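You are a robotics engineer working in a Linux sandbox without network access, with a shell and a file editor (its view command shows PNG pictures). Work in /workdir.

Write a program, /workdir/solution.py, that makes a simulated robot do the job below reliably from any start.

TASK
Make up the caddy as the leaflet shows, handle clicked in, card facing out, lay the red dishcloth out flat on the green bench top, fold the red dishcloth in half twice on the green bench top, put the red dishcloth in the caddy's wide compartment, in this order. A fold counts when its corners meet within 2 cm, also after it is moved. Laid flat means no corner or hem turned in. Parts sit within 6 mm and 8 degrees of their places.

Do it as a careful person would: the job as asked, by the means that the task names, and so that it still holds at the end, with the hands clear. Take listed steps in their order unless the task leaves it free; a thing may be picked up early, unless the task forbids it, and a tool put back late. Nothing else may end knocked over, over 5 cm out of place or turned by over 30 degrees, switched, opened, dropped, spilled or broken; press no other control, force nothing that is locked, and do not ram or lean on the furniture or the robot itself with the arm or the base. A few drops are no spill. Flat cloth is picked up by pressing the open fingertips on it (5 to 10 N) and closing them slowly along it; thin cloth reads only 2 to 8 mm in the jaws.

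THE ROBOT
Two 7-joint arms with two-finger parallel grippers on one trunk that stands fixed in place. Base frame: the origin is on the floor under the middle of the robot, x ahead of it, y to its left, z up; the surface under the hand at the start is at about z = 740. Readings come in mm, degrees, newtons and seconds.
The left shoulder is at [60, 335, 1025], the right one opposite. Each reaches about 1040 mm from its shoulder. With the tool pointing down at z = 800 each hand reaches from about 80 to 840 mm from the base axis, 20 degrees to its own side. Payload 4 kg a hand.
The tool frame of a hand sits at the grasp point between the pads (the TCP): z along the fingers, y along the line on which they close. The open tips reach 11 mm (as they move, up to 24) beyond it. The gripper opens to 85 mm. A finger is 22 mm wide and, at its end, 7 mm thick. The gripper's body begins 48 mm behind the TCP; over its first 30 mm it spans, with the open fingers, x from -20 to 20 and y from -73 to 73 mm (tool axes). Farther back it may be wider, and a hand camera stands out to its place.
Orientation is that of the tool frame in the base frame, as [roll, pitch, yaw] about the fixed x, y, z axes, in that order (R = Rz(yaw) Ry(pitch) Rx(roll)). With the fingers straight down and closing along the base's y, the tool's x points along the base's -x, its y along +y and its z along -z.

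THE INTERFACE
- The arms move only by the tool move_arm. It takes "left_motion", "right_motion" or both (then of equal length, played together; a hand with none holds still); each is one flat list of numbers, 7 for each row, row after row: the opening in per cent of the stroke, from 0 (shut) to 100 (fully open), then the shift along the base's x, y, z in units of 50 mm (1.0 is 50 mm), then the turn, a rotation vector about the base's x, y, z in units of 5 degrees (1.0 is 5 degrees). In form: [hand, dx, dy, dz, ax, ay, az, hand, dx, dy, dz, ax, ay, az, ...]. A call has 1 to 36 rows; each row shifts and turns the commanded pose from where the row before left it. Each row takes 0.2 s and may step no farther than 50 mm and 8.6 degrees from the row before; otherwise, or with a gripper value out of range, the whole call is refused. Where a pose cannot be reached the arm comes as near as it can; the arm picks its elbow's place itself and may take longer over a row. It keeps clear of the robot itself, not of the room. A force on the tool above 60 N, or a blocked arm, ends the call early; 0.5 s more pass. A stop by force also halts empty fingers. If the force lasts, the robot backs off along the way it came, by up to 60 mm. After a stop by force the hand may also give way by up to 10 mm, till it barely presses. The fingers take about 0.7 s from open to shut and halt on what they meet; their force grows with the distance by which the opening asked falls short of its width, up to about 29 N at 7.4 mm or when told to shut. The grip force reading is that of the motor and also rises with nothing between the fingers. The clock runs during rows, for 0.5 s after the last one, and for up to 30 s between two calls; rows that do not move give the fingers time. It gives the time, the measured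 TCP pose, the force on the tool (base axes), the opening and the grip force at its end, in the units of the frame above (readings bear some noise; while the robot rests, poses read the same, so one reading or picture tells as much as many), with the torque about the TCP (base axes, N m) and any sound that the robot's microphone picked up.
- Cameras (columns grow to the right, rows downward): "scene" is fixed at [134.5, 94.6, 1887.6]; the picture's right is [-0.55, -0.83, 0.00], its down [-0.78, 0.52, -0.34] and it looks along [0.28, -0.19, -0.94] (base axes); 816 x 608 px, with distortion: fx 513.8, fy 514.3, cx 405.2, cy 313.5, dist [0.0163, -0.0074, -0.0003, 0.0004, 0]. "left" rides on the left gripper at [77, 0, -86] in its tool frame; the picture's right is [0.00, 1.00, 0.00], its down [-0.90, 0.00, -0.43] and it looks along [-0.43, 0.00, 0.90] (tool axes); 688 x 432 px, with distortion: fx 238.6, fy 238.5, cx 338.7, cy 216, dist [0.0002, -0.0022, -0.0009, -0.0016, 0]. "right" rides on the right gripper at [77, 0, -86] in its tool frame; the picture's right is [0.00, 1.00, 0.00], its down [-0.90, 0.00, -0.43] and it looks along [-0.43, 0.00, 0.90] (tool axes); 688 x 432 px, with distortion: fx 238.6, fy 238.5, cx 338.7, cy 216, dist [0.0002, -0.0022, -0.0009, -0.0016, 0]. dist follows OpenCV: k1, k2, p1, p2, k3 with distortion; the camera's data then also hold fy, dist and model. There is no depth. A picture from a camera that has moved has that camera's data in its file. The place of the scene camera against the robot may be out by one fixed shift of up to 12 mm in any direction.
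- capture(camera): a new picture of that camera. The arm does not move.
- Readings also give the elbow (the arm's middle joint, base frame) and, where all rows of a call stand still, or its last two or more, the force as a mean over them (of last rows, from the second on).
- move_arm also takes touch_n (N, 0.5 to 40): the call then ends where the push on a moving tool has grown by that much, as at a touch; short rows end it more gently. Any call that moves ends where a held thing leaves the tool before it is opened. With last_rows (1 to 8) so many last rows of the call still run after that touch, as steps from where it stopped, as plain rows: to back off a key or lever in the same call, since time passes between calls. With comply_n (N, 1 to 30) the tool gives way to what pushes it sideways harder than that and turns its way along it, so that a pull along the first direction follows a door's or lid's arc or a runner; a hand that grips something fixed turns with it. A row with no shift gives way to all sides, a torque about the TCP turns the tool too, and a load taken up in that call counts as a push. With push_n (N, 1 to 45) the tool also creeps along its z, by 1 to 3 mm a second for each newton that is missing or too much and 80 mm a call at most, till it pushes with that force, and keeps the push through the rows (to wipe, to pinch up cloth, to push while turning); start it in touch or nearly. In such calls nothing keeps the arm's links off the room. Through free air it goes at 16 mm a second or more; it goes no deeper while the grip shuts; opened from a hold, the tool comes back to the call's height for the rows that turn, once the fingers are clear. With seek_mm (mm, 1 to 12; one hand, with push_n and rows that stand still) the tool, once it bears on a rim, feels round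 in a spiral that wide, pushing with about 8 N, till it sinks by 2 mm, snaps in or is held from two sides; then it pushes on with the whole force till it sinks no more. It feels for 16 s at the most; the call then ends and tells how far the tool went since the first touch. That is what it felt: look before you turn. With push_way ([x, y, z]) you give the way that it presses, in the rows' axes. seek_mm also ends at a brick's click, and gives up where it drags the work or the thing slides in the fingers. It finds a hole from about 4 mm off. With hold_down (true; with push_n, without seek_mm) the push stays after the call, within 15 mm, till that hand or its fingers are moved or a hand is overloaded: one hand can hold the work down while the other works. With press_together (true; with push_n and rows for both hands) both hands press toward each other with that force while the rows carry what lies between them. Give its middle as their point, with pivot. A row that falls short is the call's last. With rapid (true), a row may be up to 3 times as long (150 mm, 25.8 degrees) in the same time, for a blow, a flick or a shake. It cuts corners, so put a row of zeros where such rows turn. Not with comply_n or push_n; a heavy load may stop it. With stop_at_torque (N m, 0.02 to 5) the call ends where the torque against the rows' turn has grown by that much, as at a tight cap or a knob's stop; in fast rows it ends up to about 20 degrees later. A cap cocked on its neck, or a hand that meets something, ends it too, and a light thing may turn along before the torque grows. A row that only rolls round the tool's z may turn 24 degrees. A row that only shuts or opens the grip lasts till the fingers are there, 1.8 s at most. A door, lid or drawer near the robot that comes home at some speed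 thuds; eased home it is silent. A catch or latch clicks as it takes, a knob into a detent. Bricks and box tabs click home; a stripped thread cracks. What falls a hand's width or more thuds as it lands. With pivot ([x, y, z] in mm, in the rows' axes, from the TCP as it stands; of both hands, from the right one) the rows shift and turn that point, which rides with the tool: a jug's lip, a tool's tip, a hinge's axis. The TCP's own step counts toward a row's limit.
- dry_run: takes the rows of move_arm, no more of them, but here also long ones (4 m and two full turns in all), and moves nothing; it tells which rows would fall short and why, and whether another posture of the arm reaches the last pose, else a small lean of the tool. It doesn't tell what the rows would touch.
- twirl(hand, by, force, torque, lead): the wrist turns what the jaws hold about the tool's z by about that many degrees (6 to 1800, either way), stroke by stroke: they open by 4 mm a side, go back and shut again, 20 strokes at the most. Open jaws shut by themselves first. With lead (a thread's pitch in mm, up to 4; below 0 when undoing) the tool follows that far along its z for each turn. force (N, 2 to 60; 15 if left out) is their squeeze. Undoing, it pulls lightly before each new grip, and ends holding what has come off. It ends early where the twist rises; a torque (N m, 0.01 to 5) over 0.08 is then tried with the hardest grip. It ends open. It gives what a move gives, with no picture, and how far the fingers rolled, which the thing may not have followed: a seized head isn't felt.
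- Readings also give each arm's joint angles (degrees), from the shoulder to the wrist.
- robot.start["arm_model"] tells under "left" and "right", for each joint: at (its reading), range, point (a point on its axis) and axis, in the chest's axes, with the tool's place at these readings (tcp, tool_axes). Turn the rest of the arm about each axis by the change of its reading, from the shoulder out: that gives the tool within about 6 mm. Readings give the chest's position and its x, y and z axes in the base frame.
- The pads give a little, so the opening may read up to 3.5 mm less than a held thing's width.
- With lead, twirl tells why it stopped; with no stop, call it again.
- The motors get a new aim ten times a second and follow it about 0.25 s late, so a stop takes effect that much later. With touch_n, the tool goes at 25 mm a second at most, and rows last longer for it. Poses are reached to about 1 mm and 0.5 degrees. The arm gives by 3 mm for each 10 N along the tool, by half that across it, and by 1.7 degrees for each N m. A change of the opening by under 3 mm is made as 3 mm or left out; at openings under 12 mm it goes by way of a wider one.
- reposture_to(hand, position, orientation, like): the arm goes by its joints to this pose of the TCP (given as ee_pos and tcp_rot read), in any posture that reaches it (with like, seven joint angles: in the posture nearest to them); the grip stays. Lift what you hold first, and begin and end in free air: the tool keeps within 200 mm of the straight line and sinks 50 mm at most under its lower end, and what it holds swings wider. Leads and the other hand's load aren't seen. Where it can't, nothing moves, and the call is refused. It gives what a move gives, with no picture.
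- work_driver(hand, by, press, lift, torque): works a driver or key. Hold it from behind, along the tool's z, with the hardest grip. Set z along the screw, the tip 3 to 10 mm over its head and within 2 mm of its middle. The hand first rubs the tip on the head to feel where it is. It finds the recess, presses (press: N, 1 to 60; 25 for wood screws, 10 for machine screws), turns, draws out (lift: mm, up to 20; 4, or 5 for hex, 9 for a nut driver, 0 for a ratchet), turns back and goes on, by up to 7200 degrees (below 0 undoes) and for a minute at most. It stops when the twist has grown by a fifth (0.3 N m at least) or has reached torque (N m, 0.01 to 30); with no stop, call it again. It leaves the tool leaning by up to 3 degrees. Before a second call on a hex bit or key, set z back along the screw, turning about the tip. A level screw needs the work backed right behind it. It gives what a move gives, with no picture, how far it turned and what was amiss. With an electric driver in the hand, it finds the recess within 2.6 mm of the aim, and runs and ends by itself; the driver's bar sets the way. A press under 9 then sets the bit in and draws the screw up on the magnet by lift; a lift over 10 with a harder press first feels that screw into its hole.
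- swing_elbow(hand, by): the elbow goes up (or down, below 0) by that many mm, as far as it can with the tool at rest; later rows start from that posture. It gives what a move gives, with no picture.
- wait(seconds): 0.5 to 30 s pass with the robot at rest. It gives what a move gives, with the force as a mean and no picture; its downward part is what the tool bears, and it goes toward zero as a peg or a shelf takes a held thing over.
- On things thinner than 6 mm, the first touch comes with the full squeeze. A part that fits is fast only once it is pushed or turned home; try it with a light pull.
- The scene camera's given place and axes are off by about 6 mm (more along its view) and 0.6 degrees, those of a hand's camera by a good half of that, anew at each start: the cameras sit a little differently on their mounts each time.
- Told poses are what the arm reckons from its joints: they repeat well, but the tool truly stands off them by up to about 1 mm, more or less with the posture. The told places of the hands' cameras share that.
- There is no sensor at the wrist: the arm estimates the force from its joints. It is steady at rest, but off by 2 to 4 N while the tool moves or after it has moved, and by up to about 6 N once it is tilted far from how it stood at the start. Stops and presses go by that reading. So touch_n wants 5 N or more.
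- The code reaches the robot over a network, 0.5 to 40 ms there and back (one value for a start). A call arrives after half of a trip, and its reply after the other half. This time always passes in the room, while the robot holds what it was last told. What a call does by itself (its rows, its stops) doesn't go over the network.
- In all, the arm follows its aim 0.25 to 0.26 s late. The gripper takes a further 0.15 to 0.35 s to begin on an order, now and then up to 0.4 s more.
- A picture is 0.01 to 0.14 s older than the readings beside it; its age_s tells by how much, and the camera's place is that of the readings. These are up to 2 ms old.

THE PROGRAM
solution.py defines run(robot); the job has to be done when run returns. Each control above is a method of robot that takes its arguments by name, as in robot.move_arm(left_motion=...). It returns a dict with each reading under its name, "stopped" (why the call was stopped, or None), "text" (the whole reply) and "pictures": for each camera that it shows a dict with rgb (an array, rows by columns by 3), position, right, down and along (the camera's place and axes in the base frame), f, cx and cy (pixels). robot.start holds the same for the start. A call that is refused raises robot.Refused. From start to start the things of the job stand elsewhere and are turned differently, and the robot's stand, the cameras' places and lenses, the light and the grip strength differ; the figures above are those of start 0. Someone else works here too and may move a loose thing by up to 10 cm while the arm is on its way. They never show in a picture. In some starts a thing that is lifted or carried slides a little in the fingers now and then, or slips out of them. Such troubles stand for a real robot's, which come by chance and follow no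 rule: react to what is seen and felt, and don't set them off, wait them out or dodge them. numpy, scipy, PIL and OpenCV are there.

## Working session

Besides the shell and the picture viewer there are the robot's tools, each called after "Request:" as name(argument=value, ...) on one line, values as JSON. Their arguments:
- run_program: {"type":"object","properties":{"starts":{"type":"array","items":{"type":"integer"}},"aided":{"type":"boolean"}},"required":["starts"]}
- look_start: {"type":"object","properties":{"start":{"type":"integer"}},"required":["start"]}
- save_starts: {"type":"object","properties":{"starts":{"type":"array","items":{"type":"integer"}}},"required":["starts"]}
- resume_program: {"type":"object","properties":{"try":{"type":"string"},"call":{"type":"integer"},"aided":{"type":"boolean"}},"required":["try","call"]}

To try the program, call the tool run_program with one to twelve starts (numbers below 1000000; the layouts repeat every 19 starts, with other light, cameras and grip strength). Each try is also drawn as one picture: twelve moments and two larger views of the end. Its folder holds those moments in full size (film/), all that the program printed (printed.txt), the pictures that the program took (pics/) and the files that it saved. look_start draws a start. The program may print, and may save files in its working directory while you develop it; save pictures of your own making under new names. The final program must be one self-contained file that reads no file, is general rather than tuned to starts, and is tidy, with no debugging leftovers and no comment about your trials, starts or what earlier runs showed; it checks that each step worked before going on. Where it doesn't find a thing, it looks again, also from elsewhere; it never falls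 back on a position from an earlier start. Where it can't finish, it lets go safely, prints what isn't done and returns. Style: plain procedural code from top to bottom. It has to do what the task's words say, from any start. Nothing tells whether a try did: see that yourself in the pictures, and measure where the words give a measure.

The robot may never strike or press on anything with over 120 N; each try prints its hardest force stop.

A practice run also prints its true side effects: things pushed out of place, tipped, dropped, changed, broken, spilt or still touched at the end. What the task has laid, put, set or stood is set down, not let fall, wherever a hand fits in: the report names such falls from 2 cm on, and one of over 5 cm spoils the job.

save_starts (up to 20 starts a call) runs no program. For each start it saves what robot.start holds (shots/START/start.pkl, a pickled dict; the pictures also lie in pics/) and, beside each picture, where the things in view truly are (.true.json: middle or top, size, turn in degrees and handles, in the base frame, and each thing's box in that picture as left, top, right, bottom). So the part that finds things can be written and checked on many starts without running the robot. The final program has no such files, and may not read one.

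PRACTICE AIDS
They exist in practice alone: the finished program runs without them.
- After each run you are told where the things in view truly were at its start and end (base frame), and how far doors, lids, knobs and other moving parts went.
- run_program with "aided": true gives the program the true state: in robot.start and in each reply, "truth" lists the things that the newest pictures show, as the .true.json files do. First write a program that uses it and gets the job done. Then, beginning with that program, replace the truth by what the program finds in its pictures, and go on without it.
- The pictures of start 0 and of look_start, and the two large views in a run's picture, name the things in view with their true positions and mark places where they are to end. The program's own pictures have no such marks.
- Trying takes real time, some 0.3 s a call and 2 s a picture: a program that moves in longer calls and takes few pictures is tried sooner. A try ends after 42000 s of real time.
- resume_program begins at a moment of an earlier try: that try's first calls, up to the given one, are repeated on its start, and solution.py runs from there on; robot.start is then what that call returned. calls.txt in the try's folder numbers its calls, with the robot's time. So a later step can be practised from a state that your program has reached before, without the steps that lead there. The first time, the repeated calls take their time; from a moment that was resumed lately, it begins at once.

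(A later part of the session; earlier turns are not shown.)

```bash
cd /workdir; ls; ls src dev runs; wc -l src/* dev/*
```

```text
dev
pics
runs
shots
solution.py
src
start0
dev:
build.py
c_fit.npy
calls.py
cl.py
common.py
devwrap.py
e1.py
e10.py
e2.py
e3.py
e4.py
e5.py
e6.py
e7.py
e8.py
e9.py
lib0.py
m1.py
m2.py
m3.py
m4.py
mock.py
raw.py
t_fit.npy
viz.py

runs:
002_start0
003_start2
004_start2
005_start1
005_start11
005_start6
006_start1
006_start11
006_start6
007_start1
007_start11
007_start16
007_start6
008_start1
008_start11
008_start16
008_start6
009_start1
009_start12
009_start14
009_start3
009_start6
009_start8
010_start6
011_start1
012_start6
013_start6
014_start6

src:
a_head.py
b_motion.py
c_camera.py
f_cloth.py
   23 src/a_head.py
  185 src/b_motion.py
   37 src/c_camera.py
  107 src/f_cloth.py
    6 dev/build.py
    1 dev/c_fit.npy
    9 dev/calls.py
   16 dev/cl.py
   39 dev/common.py
   39 dev/devwrap.py
   16 dev/e1.py
   33 dev/e10.py
   28 dev/e2.py
   24 dev/e3.py
   26 dev/e4.py
   61 dev/e5.py
   67 dev/e6.py
   33 dev/e7.py
   11 dev/e8.py
   23 dev/e9.py
   57 dev/lib0.py
   47 dev/m1.py
   14 dev/m2.py
   34 dev/m3.py
   14 dev/m4.py
   52 dev/mock.py
   13 dev/raw.py
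    1 dev/t_fit.npy
   56 dev/viz.py
 1072 total
```

```bash
cd /workdir; cat src/a_head.py src/b_motion.py
```

```text
import cv2
import numpy as np
from scipy.optimize import least_squares
from scipy.spatial.transform import Rotation

HANDS = ("left", "right")
SHOULDER = {"left": np.array([60.0, 335.0, 1025.0]), "right": np.array([60.0, -335.0, 1025.0])}
SIDE_OF = {"left": 1, "right": -1}
EASY_JOINTS = [0, 0, 0, 105, 0, 75, 0]
CAMERA_IN_TOOL = np.array([77.0, 0.0, -86.0])
CAMERA_PITCH = 25.5
BENCH_Z = 740.0
TIP = 24.0

state = {}


class Trouble(Exception):
    """A step that cannot be completed."""


class Slipped(Trouble):
    """A held thing has left the fingers."""


# ---------------------------------------------------------------- geometry

def unit(v):
    v = np.asarray(v, float)
    return v / max(np.linalg.norm(v), 1e-9)


def heading(angle):
    return np.array([np.cos(np.radians(angle)), np.sin(np.radians(angle))])


def angle_of(v):
    return float(np.degrees(np.arctan2(v[1], v[0])))


def wrap(angle, period=360.0):
    return (angle + period / 2) % period - period / 2


def turn_matrix(vector):
    return Rotation.from_rotvec(vector, degrees=True).as_matrix()


def pose(xy, z, yaw, lean=(0.0, 0.0)):
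    """A tool pose: place, yaw, and the lean of the fingers towards x and y in degrees."""
    return np.array([xy[0], xy[1], z, yaw, lean[0], lean[1]], float)


def tool_axes(p):
    return turn_matrix([p[5], -p[4], 0]) @ turn_matrix([0, 0, p[3]]) @ np.diag([-1.0, 1.0, -1.0])


def shifted(p, dxy=(0.0, 0.0), dz=0.0):
    return p + np.array([dxy[0], dxy[1], dz, 0, 0, 0])


def at_height(p, z):
    return shifted(p, dz=z - p[2])


# ---------------------------------------------------------------- arms

def other(hand):
    return "right" if hand == "left" else "left"


def note(reply):
    """Keeps a reply's readings and follows each tool's yaw without wrapping it."""
    state["reply"] = reply
    for hand in HANDS:
        axes = Rotation.from_euler("xyz", reply[hand + "_tcp_rot"], degrees=True).as_matrix()
        lean = unit(axes[:2, 2]) * np.degrees(np.arccos(np.clip(-axes[2, 2], -1, 1)))
        upright = turn_matrix([-lean[1], lean[0], 0]) @ axes
        place = np.array(reply[hand + "_ee_pos"], float)
        expected = easy_yaw(hand, place) - SIDE_OF[hand] * reply[hand + "_joint angles"][6]
        yaw = expected + wrap(angle_of(-upright[:2, 0]) - expected)
        state[hand] = pose(place, place[2], yaw, lean)
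    return reply


def here(hand):
    return state[hand].copy()


def width(hand):
    return state["reply"][hand + "_width"]


def force(hand):
    return np.array(state["reply"][hand + "_wrist_force"], float)


def row(hand, start, end, opening=None):
    turn = Rotation.from_matrix(tool_axes(end) @ tool_axes(start).T).as_rotvec(degrees=True)
    opening = state["opening"][hand] if opening is None else opening
    return [min(100.0, opening / 0.85), *((end - start)[:3] / 50), *(turn / 5)]


def play(rows, **options):
    """Plays rows for one or both hands, up to the first stop."""
    count = len(next(iter(rows.values())))
    calls = -(-count // 36)
    for part in np.array_split(np.arange(count), calls):
        motion = {hand + "_motion": [float(v) for i in part for v in rows[hand][i]] for hand in rows}
        reply = note(state["robot"].move_arm(**motion, **options))
        if reply["stopped"]:
            break
    return reply


def move_both(paths, speed=220.0, turn=40.0, **options):
    """Moves the hands through equally long lists of poses, in step, at mm/s and degrees/s."""
    steps = {hand: [here(hand)] for hand in paths}
    for leg in zip(*paths.values()):
        ways = [end - steps[hand][-1] for hand, end in zip(paths, leg)]
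        seconds = max(max(np.linalg.norm(w[:3]) / speed, np.linalg.norm(w[3:]) / turn) for w in ways)
        for hand, end in zip(paths, leg):
            steps[hand] += list(np.linspace(steps[hand][-1], end, max(1, int(np.ceil(seconds / 0.2))) + 1)[1:])
    while True:
        reply = play({h: [row(h, a, b) for a, b in zip(s, s[1:])] for h, s in steps.items()}, **options)
        check_holds()
        if "left the tool" not in (reply["stopped"] or ""):
            break
        done = int(np.argmin(sum(np.linalg.norm(np.array(s[1:]) - here(h), axis=1) for h, s in steps.items())))
        steps = {h: [here(h)] + s[min(done + 2, len(s) - 1):] for h, s in steps.items()}
    if not options:
        for hand in paths:
            if np.linalg.norm((here(hand) - steps[hand][-1])[:3]) > 12:
                raise Trouble(f"the {hand} arm did not get where it was sent")
    return reply


def check_holds():
    """Raises Slipped if a hand that should hold something has shut on nothing."""
    for hand, least in list(state["holds"].items()):
        if width(hand) < least:
            del state["holds"][hand]
            raise Slipped(f"the {hand} hand lost its hold")


def move(hand, *poses, **options):
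    return move_both({hand: poses}, **options)


def set_opening(hand, opening):
    """The opening that the hand's next rows ask for."""
    state["opening"][hand] = opening


def grip(hands, opening, step=85.0, **options):
    """Brings the fingers to an opening, by at least the step in each row."""
    hands = [hands] if isinstance(hands, str) else hands
    count = max(1, int(min(abs(state["opening"][h] - opening) for h in hands) / step))
    plan = {}
    for hand in hands:
        openings = np.linspace(state["opening"][hand], opening, count + 1)[1:]
        plan[hand] = [row(hand, here(hand), here(hand), w) for w in openings]
        set_opening(hand, opening)
        state["holds"].pop(hand, None)
    return play(plan, **options)


def easy_yaw(hand, xy):
    """The yaw at which the last joint is in the middle of its range."""
    return angle_of(np.asarray(xy[:2]) - SHOULDER[hand][:2]) + 180


def nearest_yaw(hand, xy, yaw, period=180.0, near=None):
    """Of the yaws that differ by the period, the comfortable one nearest to the present one."""
    near = here(hand)[3] if near is None else near
    choices = [yaw + period * k for k in range(-8, 9)]
    return min(choices, key=lambda y: abs(y - near) + 100 * max(0, abs(y - easy_yaw(hand, xy)) - 140))


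def stretch_of(hand, p):
    """Distance from shoulder to wrist; the arm is straight at 735 mm."""
    return np.linalg.norm(p[:3] - 310 * tool_axes(p)[:, 2] - SHOULDER[hand])


def within_reach(hand, p, limit=690.0):
    """The pose, leaned away from the shoulder as far as the reach needs."""
    away = unit(p[:2] - SHOULDER[hand][:2])
    p = p.copy()
    for _ in range(30):
        if stretch_of(hand, p) <= limit:
            break
        p[4:] += 2 * away
    return p


def rest_pose(hand):
    place = SHOULDER[hand][:2] + [320, 0]
    return pose(place, 1060, easy_yaw(hand, place))


def ready_arms():
    """Brings both arms to an easy posture, with the elbows up and the last joints centred."""
    move_both({hand: [rest_pose(hand)] for hand in HANDS})
    for hand in HANDS:
        joints = state["reply"][hand + "_joint angles"]
        if abs(joints[0]) > 60 or abs(joints[2]) > 60:
            note(state["robot"].reposture_to(hand=hand, position=state["reply"][hand + "_ee_pos"],
                                             orientation=state["reply"][hand + "_tcp_rot"], like=EASY_JOINTS))
```

```bash
cd /workdir; cat src/c_camera.py src/f_cloth.py dev/common.py dev/e10.py
```

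```text
# ---------------------------------------------------------------- cameras

def take(camera):
    return state["robot"].capture(camera=camera)["pictures"][camera]


def camera_frame(picture):
    return np.asarray(picture["position"], float), np.stack([picture[k] for k in ("right", "down", "along")], 1)


def project(picture, points, frame=None):
    """Pixels of points in the base frame; what lies behind the camera falls far outside."""
    place, axes = frame or camera_frame(picture)
    local = (np.asarray(points, float) - place) @ axes
    depth = np.maximum(local[..., 2], 1e-3)
    x, y = np.clip(local[..., 0] / depth, -3, 3), np.clip(local[..., 1] / depth, -3, 3)
    k1, k2, p1, p2, k3 = picture["dist"]
    r2 = np.minimum(x * x + y * y, 4.0)
    gain = 1 + r2 * (k1 + r2 * (k2 + r2 * k3))
    u = picture["cx"] + picture["f"] * (x * gain + 2 * p1 * x * y + p2 * (r2 + 2 * x * x))
    v = picture["cy"] + picture["fy"] * (y * gain + p1 * (r2 + 2 * y * y) + 2 * p2 * x * y)
    return np.stack([u, v], -1)


def plan_view(picture, image, middle, half, z, step=1.0):
    """An image laid onto a level plane; rows run along y and columns along x."""
    ticks = np.arange(-half, half + step / 2, step)
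    x, y = np.meshgrid(middle[0] + ticks, middle[1] + ticks)
    uv = project(picture, np.stack([x, y, np.full_like(x, z)], -1)).astype(np.float32)
    return cv2.remap(image, uv[..., 0], uv[..., 1], cv2.INTER_LINEAR)


def view_pose(hand, target, z, yaw):
    """The pose at a height from which the hand's camera has a place in the clear part of its picture."""
    return within_reach(hand, pose(np.asarray(target[:2]) + 25 * heading(yaw), z, yaw))


# ---------------------------------------------------------------- seeing the cloth

def disc(radius):
    return cv2.getStructuringElement(cv2.MORPH_ELLIPSE, (2 * radius + 1, 2 * radius + 1))


def cloth_mask(picture):
    """The pixels of the cloth: its red checks and the pale stripes among them."""
    rgb = cv2.GaussianBlur(picture["rgb"].astype(np.float32), (0, 0), 0.8) + 4
    redness = np.log(rgb[..., 0] / rgb[..., 1])
    blueness = np.log(rgb[..., 2] / rgb[..., 1])
    bench = (redness < -0.03) & (redness > -0.4) & (rgb[..., 1] > 60)
    bench_red, bench_blue = (np.median(c[bench]) if bench.any() else 0.0 for c in (redness, blueness))
    redness, blueness = redness - bench_red, blueness - bench_blue
    red = (redness > 0.6) & (blueness > -0.2 * redness + 0.02) & (rgb[..., 0] > 50)
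    red = cv2.morphologyEx(red.astype(np.uint8), cv2.MORPH_OPEN, disc(1))
    pale = (redness > 0.19) & (blueness > -0.08) & (rgb[..., 0] > 60)
    mask = (red > 0) | (pale & (cv2.dilate(red, disc(12)) > 0))
    mask = cv2.morphologyEx(mask.astype(np.uint8), cv2.MORPH_CLOSE, disc(3))
    return cv2.morphologyEx(mask, cv2.MORPH_OPEN, disc(1))


def cloth_outline(picture, middle, half=300, z=BENCH_Z + 1):
    """The cloth's outline on the bench as points about 1 mm apart, anticlockwise."""
    plan = plan_view(picture, cloth_mask(picture) * np.uint8(255), middle, half, z)
    found = cv2.findContours((plan > 127).astype(np.uint8), cv2.RETR_EXTERNAL, cv2.CHAIN_APPROX_NONE)[0]
    if not found or max(map(cv2.contourArea, found)) < 1500:
        return None
    points = max(found, key=cv2.contourArea)[::-1, 0].astype(float) + np.asarray(middle[:2]) - half
    length = np.append(0, np.cumsum(np.linalg.norm(np.diff(points, axis=0), axis=1)))
    return np.stack([np.interp(np.arange(0, length[-1]), length, c) for c in points.T], 1)


def fit_line(points):
    middle = points.mean(0)
    way = np.linalg.svd(points - middle)[2][0]
    return middle, way * np.sign(way @ (points[-1] - points[0]))


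def corner_at(outline, index):
    """The corner at a point of the outline: its tip, the ways and straight lengths of its two edges."""
    sides = [outline[(index + sign * np.arange(260)) % len(outline)] for sign in (1, -1)]
    (a, way_a), (b, way_b) = (fit_line(side[6:36]) for side in sides)
    angle = np.degrees(np.arccos(np.clip(way_a @ way_b, -1, 1)))
    tip = outline[index]
    if 30 < angle < 150:
        tip = a + way_a * np.linalg.solve(np.stack([way_a, -way_b], 1), b - a)[0]
    lengths = []
    for side in sides:
        length = 20
        while length < 250:
            middle, way = fit_line(side[4:length + 10])
            if np.abs((side[4:length + 10] - middle) @ [-way[1], way[0]]).max() > 2.5 + length / 60:
                break
            length += 10
        lengths.append(length)
    return {"tip": tip, "ways": [way_a, way_b], "lengths": lengths, "angle": angle, "sides": sides,
            "inward": unit(way_a + way_b), "blunt": np.linalg.norm(tip - outline[index])}


def trailing_corner(outline, way):
    """The sharpest point near the outline's far end along a way."""
    reach = outline @ way
    before, after = np.roll(outline, 18, 0) - outline, np.roll(outline, -18, 0) - outline
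    sharp = np.sum(before * after, 1) / (np.linalg.norm(before, axis=1) * np.linalg.norm(after, axis=1) + 1e-6)
    convex = after[:, 0] * before[:, 1] - after[:, 1] * before[:, 0] > 0
    return corner_at(outline, int(np.argmax(reach + 30 * np.where(convex, sharp, -1))))


# ---------------------------------------------------------------- handling the cloth

def slide_fingers(hands, opening, drifts=None, **options):
    """Opens or shuts the fingers slowly while each hand drifts by a level step."""
    count = max(1, int(abs(state["opening"][hands[0]] - opening) / 4))
    plan = {}
    for hand in hands:
        step = np.array((drifts or {}).get(hand, (0.3, 0.0))) / count
        plan[hand] = [row(hand, here(hand), shifted(here(hand), step), w)
                      for w in np.linspace(state["opening"][hand], opening, count + 1)[1:]]
        plan[hand] += [row(hand, here(hand), here(hand), opening)] * 2
        set_opening(hand, opening)
        state["holds"].pop(hand, None)
    play(plan, **options)


def pinch(spots, opening=36.0, press=7.0, drifts=None):
    """Presses the open fingertips on the cloth at the given poses and closes them along it."""
    for hand in spots:
        set_opening(hand, opening)
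    move_both({h: [at_height(p, np.clip(here(h)[2], 830, 900)), at_height(p, BENCH_Z + TIP + 22)]
               for h, p in spots.items()})
    move_both({h: [at_height(p, BENCH_Z + TIP + 4)] for h, p in spots.items()}, speed=25, touch_n=10)
    play({h: [row(h, here(h), here(h))] * 3 for h in spots}, push_n=press)
    slide_fingers(list(spots), 0, drifts, push_n=press)
    print("pinch", [(h, here(h)[:3], width(h), force(h)) for h in spots])
    move_both({h: [shifted(here(h), dz=25)] for h in spots}, speed=60)
    print("lifted", [(h, width(h)) for h in spots])
    held = [hand for hand in spots if width(hand) > 0.3]
    state["holds"].update({hand: 0.2 for hand in held})
    return len(held) == len(spots)


def let_go(hands, opening=36.0, drifts=None, **options):
    slide_fingers(list(hands), opening, drifts, **options)
    move_both({h: [shifted(here(h), dz=70)] for h in hands}, speed=150)
def park_caddy():
    b = np.array(T("green bench top")["top"]); C = T("teal caddy"); a = C["yaw"]
    g = np.array(C["centre"][:2]) - 58.4 * heading(a) - 12 * heading(a + 90)
    h = "right"; to = b[:2] + [-220, -440 - 58]
    opts = [(y, y + wrap(90 - a)) for y in [a + 90 + 180 * k for k in range(-4, 5)]]
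    y0, y1 = min(opts, key=lambda o: max(abs(o[0] - easy_yaw(h, g)), abs(o[1] - easy_yaw(h, to))))
    set_opening(h, 40)
    move(h, pose(g, 900, y0), pose(g, 780, y0)); grip(h, 0)
    move(h, pose(g, 800, y0), pose(to, 800, y1), pose(to, 781, y1), speed=150)
    grip(h, 40); move(h, pose(to, 950, y1), rest_pose(h))
def OC():
    take("scene"); c = T("red dishcloth"); return np.array(c["own_corners"])
def overview(xy):
    set_opening("left", 85)
    move_both({"right": [rest_pose("right")], "left": [pose(np.array(xy[:2]) + [0, 20], 1030, 180)]})
    take("left"); TC(); return np.array(T("red dishcloth")["own_corners"])[:, :2]
def pinch_edge(l, r, into, inset=30, opening=42, press=7):
    """diagonal pinch of two corners; returns drift directions"""
    e = unit(l - r); n = np.array([-e[1], e[0]]); n *= np.sign(n @ into)
    inward = {"left": unit(n - e), "right": unit(n + e)}; tips = {"left": l, "right": r}
    spots = {h: pose(tips[h] + inset * inward[h], 0, nearest_yaw(h, tips[h], angle_of(inward[h]), near=easy_yaw(h, tips[h]))) for h in HANDS}
    ok = pinch(spots, opening, press, {"left": -e * opening * .35, "right": e * opening * .35})
    return ok, angle_of(e)
def ends(oc, far):
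    c = oc[np.argsort(oc[:, 0])[2:] if far else np.argsort(oc[:, 0])[:2]]
    r, l = c[np.argsort(c[:, 1])]; return l, r
def take_edge(oc, far):
    for inset in (30, 36):
        ok, a = pinch_edge(*ends(oc, far), np.array([-1. if far else 1., 0]), inset)
        if ok: return a
        state["holds"].clear(); move_both({h: [shifted(here(h), dz=-23)] for h in HANDS})
        let_go(HANDS, 42, {"left": (0, 15), "right": (0, -15)}, push_n=3); oc = overview(oc.mean(0))
    raise Trouble("no edge")
def pair(mid, z, a, span, yaws, lean=0):
    """poses of both hands; a = direction from right hand to left hand"""
    e = heading(a)
    return {h: pose(np.array(mid) + SIDE_OF[h] * e * span / 2, z, yaws[h] + a, -SIDE_OF[h] * e * lean) for h in HANDS}
def go(*legs, **k): return move_both({h: [l[h] for l in legs] for h in HANDS}, **k)
def corners3(): return np.array(T("red dishcloth")["own_corners"])
def dev_main(robot):
    dev_init(robot)
    take("left"); oc = corners3()[:, :2]
    front = 225; y0 = 20; yaws = {"left": 180, "right": 0}
    def take_x(l, r, lean):
        e = unit(l - r); a = angle_of(e); n = heading(a + 90); span = np.linalg.norm(l - r) - 28
        ok = pinch(pair((l + r) / 2 + 33 * n, 0, a, span, yaws, lean), 42, 7, {h: 21 * n for h in HANDS})
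        if not ok: raise Trouble("pinch")
        return span, a
    def drape(mid, a, span, lean, find):
        n = heading(a + 90); P = lambda s, z: pair(mid + s * n, z, a, span, yaws, lean)
        go(P(-95, 1035)); take("scene"); TC()
        go(P(95, 865), speed=150); take("left"); take("right"); TC()
        mid, a = find(); n = heading(a + 90); print("target", mid, a)
        go(P(115, 845), P(65, 800), P(54, 782), P(56, 770), speed=120); take("left"); take("right"); TC()
        let_go(HANDS, 42, {h: -21 * n for h in HANDS}, push_n=4)
    l, r = ends(oc, True)
    span, a = take_x(l, r, 0)
    mid = np.array([front + 180., y0])
    go(pair(mid + [60, 0], 950, 90, 272, yaws), pair(mid, 1035, 60, 272, yaws), pair(mid + [0, -60], 1035, 20, 272, yaws))
    def find1():
        c = corners3(); low = c[np.argsort(c[:, 2])[:2], :2]; r, l = low[np.argsort(low[:, 0])]
        return (l + r) / 2, angle_of(l - r)
    drape(mid, 20, 272, 0, find1)
    oc = overview(mid)
    far = oc[np.argsort(oc[:, 0])[2:]].mean(0); near = oc[np.argsort(oc[:, 0])[:2]].mean(0); u = unit(far - near); e = heading(angle_of(u) + 90)
    span, a = take_x(far + 142 * e, far, 6)
    go(pair(mid + [40, 0], 950, 90, span, yaws, 6))
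    def find2():
        c = corners3(); low = c[np.argsort(c[:, 2])[:2], :2].mean(0)
        return low + [0, 71], 90
    drape(mid, 90, span, 6, find2)
    oc = overview(mid)
```

```bash
cd /workdir; python dev/calls.py runs/014_start6 1 14 j; cat runs/014_start6/printed.txt | tail -20; ls runs/014_start6 runs/014_start6/film; cat dev/viz.py dev/devwrap.py dev/mock.py dev/raw.py dev/cl.py dev/calls.py dev/build.py
```

```text
1 cap left ['dev_main', 'run']
2 177.3 ['pinch', 'take_x'] {} l n15 [503.0, 134.2, 785.9] w42.4 F[-0.9, -0.8, 0.7] j[-118, -75, -94, 96, -75, 85, -53] r n15 [488.8, -125.3, 785.8] w42.0 F[0.1, 0.4, -0.5] j[21, 42, -7, 100, 7, 39, -124] 
3 1.3 ['pinch', 'take_x'] {'touch_n': 10} l n4 [504.5, 133.1, 768.0] w42.4 F[-0.8, 0.5, 0.5] j[-118, -76, -95, 96, -77, 84, -53] r n4 [487.8, -124.9, 767.3] w42.0 F[0.2, -2.6, 1.5] j[22, 44, -6, 100, 7, 36, -125] 
4 1.1 ['pinch', 'take_x'] {'push_n': 7} l n3 [505.2, 133.0, 763.5] w42.8 F[-2.0, -1.0, 6.5] j[-118, -77, -95, 97, -77, 83, -53] r n3 [488.5, -124.8, 764.1] w42.4 F[-0.5, -2.0, 2.4] j[22, 44, -6, 100, 7, 36, -125] 
5 2.9 ['slide_fingers', 'pinch'] {'push_n': 7} l n12 [485.2, 134.6, 765.3] w2.4 F[1.5, 0.0, 6.9] j[-116, -76, -95, 101, -77, 83, -51] r n12 [469.9, -123.5, 765.8] w3.2 F[2.4, 0.0, 6.6] j[23, 42, -6, 104, 6, 33, -126] 
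6 1.3 ['pinch', 'take_x'] {} l n3 [483.3, 135.0, 787.2] w2.4 F[-0.5, 0.1, -2.1] j[-116, -74, -93, 100, -75, 84, -52] r n3 [467.6, -123.6, 787.4] w3.2 F[1.7, -0.1, -0.3] j[23, 40, -6, 104, 6, 37, -125] 
7 4.8 ['go'] {} l n13 [531.6, 3.7, 1034.1] w2.4 F[-4.5, -0.7, 0.2] j[-121, -54, -98, 52, -56, 106, -24] r n13 [277.6, -85.8, 1035.2] w3.2 F[3.8, 1.1, 0.3] j[121, 24, 100, 106, -24, 79, -175] 
8 0.9 ['go', 'drape'] {} l n1 [564.8, -24.2, 1034.9] w2.4 F[-4.7, -0.2, 0.7] j[-129, -57, -102, 38, -61, 109, -32] r n1 [310.3, -115.2, 1035.1] w3.2 F[5.2, 1.8, 0.8] j[111, 27, 101, 106, -26, 81, -165] 
9 cap scene ['drape', 'dev_main']
10 3.0 ['go', 'drape'] {} l n9 [521.7, 95.8, 922.4] w2.4 F[-5.9, -3.0, 0.5] j[-129, -41, -132, 82, -32, 71, -19] r n9 [269.5, -2.0, 925.7] w3.2 F[6.8, 1.9, -1.6] j[108, 37, 78, 109, -39, 68, -175]  right hand out of reach, approached as far as the arm can: row 6 (row 6: the arm would meet the robot's body; short by 7.0 mm and 0.0 degrees)
EXC for l in legs] for h in HANDS}, **k)
                               ~~~~~~~~~^^^^^^^^^^^^^^^^^^^^^^^^^^^^^^^^^^^^^^^^^^^^^^^
  File "solution.py", line 134, in move_both
    raise Trouble(f"the {hand} arm did not get where it was sent")
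<run_path>.Trouble: the left arm did not get where it was sent

runs/014_start6:
calls.txt
film
film.png
log.txt
p001.png
p009.png
pics
printed.txt
rec.pkl
solution.py

runs/014_start6/film:
00_149s.png
01_158s.png
02_158s.png
03_170s.png
04_170s.png
05_179s.png
06_179s.png
07_189s.png
08_189s.png
09_190s.png
10_190s.png
11_193s.png
import cv2, numpy as np, pickle, glob
def load(f): return pickle.load(open(f,'rb'))['pic']
def bgr(p): return np.ascontiguousarray(p['rgb'][:,:,::-1])
def sheet(ims, cols, out='pics/a.png', s=1.0):
    ims=[cv2.resize(i,None,fx=s,fy=s,interpolation=cv2.INTER_AREA if s<1 else cv2.INTER_CUBIC) if s!=1 else i for i in ims]
    H=max(i.shape[0] for i in ims); W=max(i.shape[1] for i in ims)
    rows=(len(ims)+cols-1)//cols
    o=np.zeros((rows*H,cols*W,3),np.uint8)
    for k,i in enumerate(ims): o[k//cols*H:k//cols*H+i.shape[0],k%cols*W:k%cols*W+i.shape[1]]=i
    cv2.imwrite(out,o)
def project(p, P):
    d = np.asarray(P, float) - p['position']
    z = d @ p['along']; x = d @ p['right'] / z; y = d @ p['down'] / z
    k1, k2, p1, p2, k3 = p['dist']; r2 = x*x + y*y; g = 1 + k1*r2 + k2*r2*r2
    return np.stack([p['cx'] + p['f']*(x*g + 2*p1*x*y + p2*(r2 + 2*x*x)), p['cy'] + p['fy']*(y*g + p1*(r2 + 2*y*y) + 2*p2*x*y)], -1)
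def ortho(p, c, half, z=741, res=1.0, yaw=0):
    """x up, y left"""
    t = np.arange(half, -half, -res); X, Y = np.meshgrid(t, t, indexing='ij')
    a = np.radians(yaw); X, Y = X*np.cos(a) - Y*np.sin(a), X*np.sin(a) + Y*np.cos(a)
    uv = project(p, np.stack([X + c[0], Y + c[1], np.full_like(X, z)], -1)).astype(np.float32)
    return cv2.remap(bgr(p), uv[..., 0], uv[..., 1], cv2.INTER_CUBIC)
def recs(run):
    o = []
    with open(run + '/rec.pkl', 'rb') as f:
        while True:
            try: r = pickle.load(f)
            except EOFError: break
            if 'pic' in r: r['file'] = run + '/p%03d.png' % r['n']
            o.append(r)
    return o
def pic(r):
    p = dict(r['pic']); p['rgb'] = np.ascontiguousarray(cv2.imread(r['file'])[:, :, ::-1]); return p
def shots(run): return [r for r in recs(run) if 'pic' in r]
def tr(r, name): return next((t for t in r.get('truth', []) if t['name'] == name), None)
def label(im, s): cv2.putText(im, s, (4, 18), 0, .6, (0, 0, 0), 3); cv2.putText(im, s, (4, 18), 0, .6, (0, 255, 255), 1); return im
def lib():
    g = {}; exec(''.join(open(f).read() for f in sorted(glob.glob('/workdir/src/*.py'))), g)
    import types; m = types.ModuleType('m'); m.__dict__.update(g); return m
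def planar(p, O, A, B, ra, rb, res=0.25, grid=10):
    """image on the plane O + a A + b B; a to the right, b up"""
    a = np.arange(ra[0], ra[1], res); b = np.arange(rb[1], rb[0], -res); X, Y = np.meshgrid(a, b)
    uv = project(p, np.asarray(O) + X[..., None]*np.asarray(A) + Y[..., None]*np.asarray(B)).astype(np.float32)
    im = cv2.remap(bgr(p), uv[..., 0], uv[..., 1], cv2.INTER_CUBIC)
    if grid:
        for v in range(int(np.ceil(ra[0]/grid))*grid, int(ra[1]), grid):
            x = int((v-ra[0])/res); cv2.line(im, (x, 0), (x, 6), (0, 0, 255), 1)
            if v % (2*grid) == 0: cv2.putText(im, str(v), (x-10, 18), 0, .38, (0, 0, 255), 1)
            for w in range(int(np.ceil(rb[0]/grid))*grid, int(rb[1]), grid):
                y = int((rb[1]-w)/res); im[min(y, im.shape[0]-1), min(x, im.shape[1]-1)] = (0, 0, 255); 
                cv2.circle(im, (x, y), 1, (0, 0, 255), -1) if v % (2*grid) == 0 and w % (2*grid) == 0 else None
        for w in range(int(np.ceil(rb[0]/grid))*grid, int(rb[1]), grid):
            y = int((rb[1]-w)/res); cv2.line(im, (0, y), (6, y), (0, 0, 255), 1)
            if w % (2*grid) == 0: cv2.putText(im, str(w), (8, y+4), 0, .38, (0, 0, 255), 1)
    return im
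def axes2(yaw):
    a = np.radians(yaw); return np.array([np.cos(a), np.sin(a), 0]), np.array([-np.sin(a), np.cos(a), 0])


# ======== dev ========
import time as _time, pickle as _pickle, builtins as _b, sys as _sys
np.set_printoptions(precision=1, suppress=True, linewidth=220)
_log = open("log.txt", "w")
def print(*a, **k):
    _b.print("[%d %.1f]" % (_N[0], state.get("reply", {}).get("time_s", 0)), *a, file=_log); _log.flush()
_N = [0]; _REC = []
class _Proxy:
    def __init__(s, r): s.r = r; s.start = r.start; s.Refused = r.Refused; s.truth = {t["name"]: t for t in r.start.get("truth", [])}
    def __getattr__(s, name):
        f = getattr(s.r, name)
        def call(**kw):
            out = f(**kw); _N[0] += 1
            for t in out.get("truth", []) or []: s.truth[t["name"]] = t
            rec = {k: v for k, v in out.items() if k not in ("pictures",)}
            rec.update(call=name, n=_N[0], kw=kw, wall=_time.time(), who=[fr.f_code.co_name for fr in _frames()])
            if name == "capture":
                p = dict(out["pictures"][kw["camera"]]); cv2.imwrite("p%03d.png" % _N[0], np.ascontiguousarray(p.pop("rgb")[:, :, ::-1])); rec["pic"] = p
            with open("rec.pkl", "ab") as fh: _pickle.dump(rec, fh)
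            if out.get("stopped") and "as was asked" not in out["stopped"]: print("STOP", out["stopped"][:110])
            return out
        return call
def _frames():
    f = _sys._getframe(2); o = []
    while f and len(o) < 7: o.append(f); f = f.f_back
    return o
def T(name): return state["robot"].truth.get(name)
def TC():
    c = T("red dishcloth")
    if c:
        oc = np.array(c["own_corners"]); print("   cloth", oc.astype(int).tolist(), "sides", np.linalg.norm(oc - np.roll(oc, -1, 0), axis=1).round(), "open", c["lies_open"], "top", c["top_z"])
def dev_init(robot):
    state.update(robot=robot, holds={}, opening={h: (robot.start[h + "_width"] if robot.start[h + "_grasp_force"] < 8 else 0) for h in HANDS}); note(robot.start)
def run(robot):
    import traceback
    try: dev_main(_Proxy(robot))
    except Exception: print(traceback.format_exc()); _b.print("EXC", traceback.format_exc()[-300:])
"""kinematic mock: python dev/mock.py START"""
import sys, os, pickle, json, runpy, numpy as np, cv2
sys.path.insert(0, '/workdir')
from scipy.spatial.transform import Rotation as Rot
from dev.viz import project
class Refused(Exception): pass
class Mock:
    Refused = Refused
    def __init__(s, i):
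        s.start = pickle.load(open(f'/workdir/shots/{i}/start.pkl', 'rb'))
        T = {}
        for c in ['scene', 'left', 'right']:
            for t in json.load(open(f'/workdir/shots/{i}/pics/000_{c}.true.json'))['things']: T[t['name']] = t
        s.T = T; s.start['truth'] = list(T.values()); s.t = 0
        s.p = {h: np.array(s.start[h + '_ee_pos']) for h in ('left', 'right')}
        s.R = {h: Rot.from_euler('xyz', s.start[h + '_tcp_rot'], degrees=True).as_matrix() for h in s.p}
        s.w = {h: 85. for h in s.p}; s.yaw = {h: 0. if s.start[h + '_joint angles'][6] * (1 if h == 'left' else -1) > 0 else 360. for h in s.p}
    def reply(s, stopped=None):
        r = dict(stopped=stopped, text='', time_s=s.t, pictures={}, truth=s.start['truth'])
        for h in s.p:
            sh = np.array([60, 335 if h == 'left' else -335, 1025]); d = s.p[h] - sh
            j7 = np.degrees(np.arctan2(d[1], d[0])) + 180 - s.yaw[h]
            r.update({h + '_ee_pos': list(s.p[h]), h + '_tcp_rot': list(Rot.from_matrix(s.R[h]).as_euler('xyz', degrees=True)), h + '_wrist_force': [0, 0, 0], h + '_mean force': [0, 0, 0], h + '_moment': [0, 0, 0], h + '_width': max(s.w[h], 2.5), h + '_grasp_force': 0, h + '_joint angles': [0] * 6 + [j7 * (1 if h == 'left' else -1)]})
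        return r
    def move_arm(s, left_motion=None, right_motion=None, **kw):
        for h, m in (('left', left_motion), ('right', right_motion)):
            if m is None: continue
            m = np.array(m).reshape(-1, 7); k = 3 if kw.get('rapid') else 1
            assert 1 <= len(m) <= 36
            for r in m:
                if not (np.linalg.norm(r[1:4]) <= k + 1e-6 and np.linalg.norm(r[4:]) * 5 <= 8.6 * k and 0 <= r[0] <= 100): raise Refused(str(r))
                s.p[h] = s.p[h] + r[1:4] * 50; s.R[h] = Rot.from_rotvec(r[4:] * 5, degrees=True).as_matrix() @ s.R[h]; s.w[h] = r[0] * .85; s.yaw[h] += r[6] * 5
                if kw.get('touch_n') and s.p[h][2] < 765: s.p[h][2] = 765
            sh = np.array([60, 335 if h == 'left' else -335, 1025]); d = s.p[h] - sh
            st = np.linalg.norm(d - 310 * s.R[h][:, 2]); j7 = np.degrees(np.arctan2(d[1], d[0])) + 180 - s.yaw[h]
            if st > 715 or abs(j7) > 165: print('  WARN', h, s.p[h].round(), 'stretch %.0f j7 %.0f' % (st, j7))
        s.t += len(left_motion or right_motion) / 7 * .2 + .5
        return s.reply()
    def wait(s, seconds): s.t += seconds; return s.reply()
    def capture(s, camera):
        p = dict(s.start['pictures'][camera])
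        if camera != 'scene':
            R = s.R[camera]; p.update(position=s.p[camera] + R @ [77, 0, -86], right=R @ [0, 1, 0], down=R @ [-.903, 0, -.43], along=R @ [-.43, 0, .903])
            im = np.zeros((432, 688, 3), np.uint8); im[:] = (130, 160, 150)
            c = np.array(s.T['red dishcloth']['centre']); c[2] = 741
            q = c + np.array([[125, 125, 0], [125, -125, 0], [-125, -125, 0], [-125, 125, 0]]) @ Rot.from_euler('z', 10, degrees=True).as_matrix()
            cv2.fillPoly(im, [project(p, q).astype(np.int32)], (200, 70, 70)); p['rgb'] = im
        return dict(stopped=None, text='', pictures={camera: p}, truth=s.start['truth'])
if __name__ == '__main__':
    os.makedirs('/tmp/mock', exist_ok=True); os.chdir('/tmp/mock'); os.system('rm -f *')
    m = Mock(int(sys.argv[1])); runpy.run_path('/workdir/solution.py')['run'](m)
    print('sim time', m.t); os.system('tail -%s log.txt | cut -c1-200' % (sys.argv[2] if len(sys.argv) > 2 else 12))
"""raw.py run cols scale [from] [to]: sheet of pictures cropped round the cloth"""
import sys; sys.path.insert(0,'/workdir')
from dev.viz import *
ims=[]; a=int(sys.argv[4]) if len(sys.argv)>4 else 0; b=int(sys.argv[5]) if len(sys.argv)>5 else 9999
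for r in shots(sys.argv[1]):
    if not a<=r['n']<=b: continue
    p=pic(r); c=tr(r,'red dishcloth'); im=bgr(p)
    if r['kw']['camera']=='scene':
        if not c: continue
        u=project(p,c['centre']).astype(int); im=cv2.copyMakeBorder(im,120,120,120,120,0); im=cv2.resize(im[u[1]:u[1]+240,u[0]:u[0]+240],(320,320))
    else: im=im[:320,130:550].copy()
    ims.append(label(im,'%d %s'%(r['n'],r['kw']['camera'])))
sheet(ims,int(sys.argv[2]),s=float(sys.argv[3]))
"""sheet of plan views of the hand pictures with true corners: cl.py run... """
import sys; sys.path.insert(0,'/workdir')
from dev.viz import *
def cloth_view(r, half=230, res=1.25):
    p=pic(r); c=tr(r,'red dishcloth')
    if not c: return label(cv2.resize(bgr(p),(int(2*half/res),)*2),str(r['n']))
    oc=np.array(c['own_corners']); m=np.array(c['centre']); im=ortho(p,m,half,res=res)
    for i,q in enumerate(oc):
        u=(int((m[1]+half-q[1])/res),int((m[0]+half-q[0])/res)); cv2.circle(im,u,3,(255,0,0),1); cv2.putText(im,'%d:%d'%(i,q[2]-740),(u[0]+4,u[1]-4),0,.4,(255,0,0),1)
    return label(im,'%s %d %.2f'%(r['file'].split('/')[-2][4:],r['n'],c['lies_open']))
if __name__=='__main__':
    cols=int(sys.argv[1]); ims=[]
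    for run in sys.argv[2:]:
        a=[cloth_view(r) for r in shots(run) if r['kw']['camera']!='scene']
        ims+=a+[a[0]*0]*(-len(a)%cols)
    sheet(ims,cols)
import sys; sys.path.insert(0,'/workdir')
from dev.viz import *
a,b=int(sys.argv[2]),int(sys.argv[3]); t=0
for r in recs(sys.argv[1]):
    if a<=r['n']<=b:
        if r['call']=='capture': print(r['n'],'cap',r['kw']['camera'],r['who'][1:3]); continue
        hs=[h for h in('left','right') if h+'_motion' in r['kw'] or r['kw'].get('hand')==h]
        print(r['n'],'%.1f'%(r['time_s']-t),[w for w in r['who'] if w not in('play','move_both','move','run','dev_main','<module>','_run_code','_run_module_code','run_path')][:2],{k:v for k,v in r['kw'].items() if 'motion' not in k},*['%s n%d %s w%.1f F%s j%s'%(h[0],len(r['kw'].get(h+'_motion',[]))//7,r[h+'_ee_pos'],r[h+'_width'],r[h+'_wrist_force'],[round(x) for x in r[h+'_joint angles']] if len(sys.argv)>4 else '') for h in hs],(r['stopped'] or '')[:50], *[l for l in r['text'].split('\n') if ':' not in l[:30] and not l.startswith('stopped') and 'allow' not in l])
    t=r.get('time_s',t)
import sys, glob
src = ''.join(open(f).read() for f in sorted(glob.glob('/workdir/src/*.py')))
if len(sys.argv) > 1:
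    src = src.replace('def run(robot):', 'def real_run(robot):') + open('/workdir/dev/devwrap.py').read() + open('/workdir/dev/common.py').read() + ''.join(open(a).read() for a in sys.argv[1:])
compile(src, 'solution.py', 'exec')
open('/workdir/solution.py', 'w').write(src)
```

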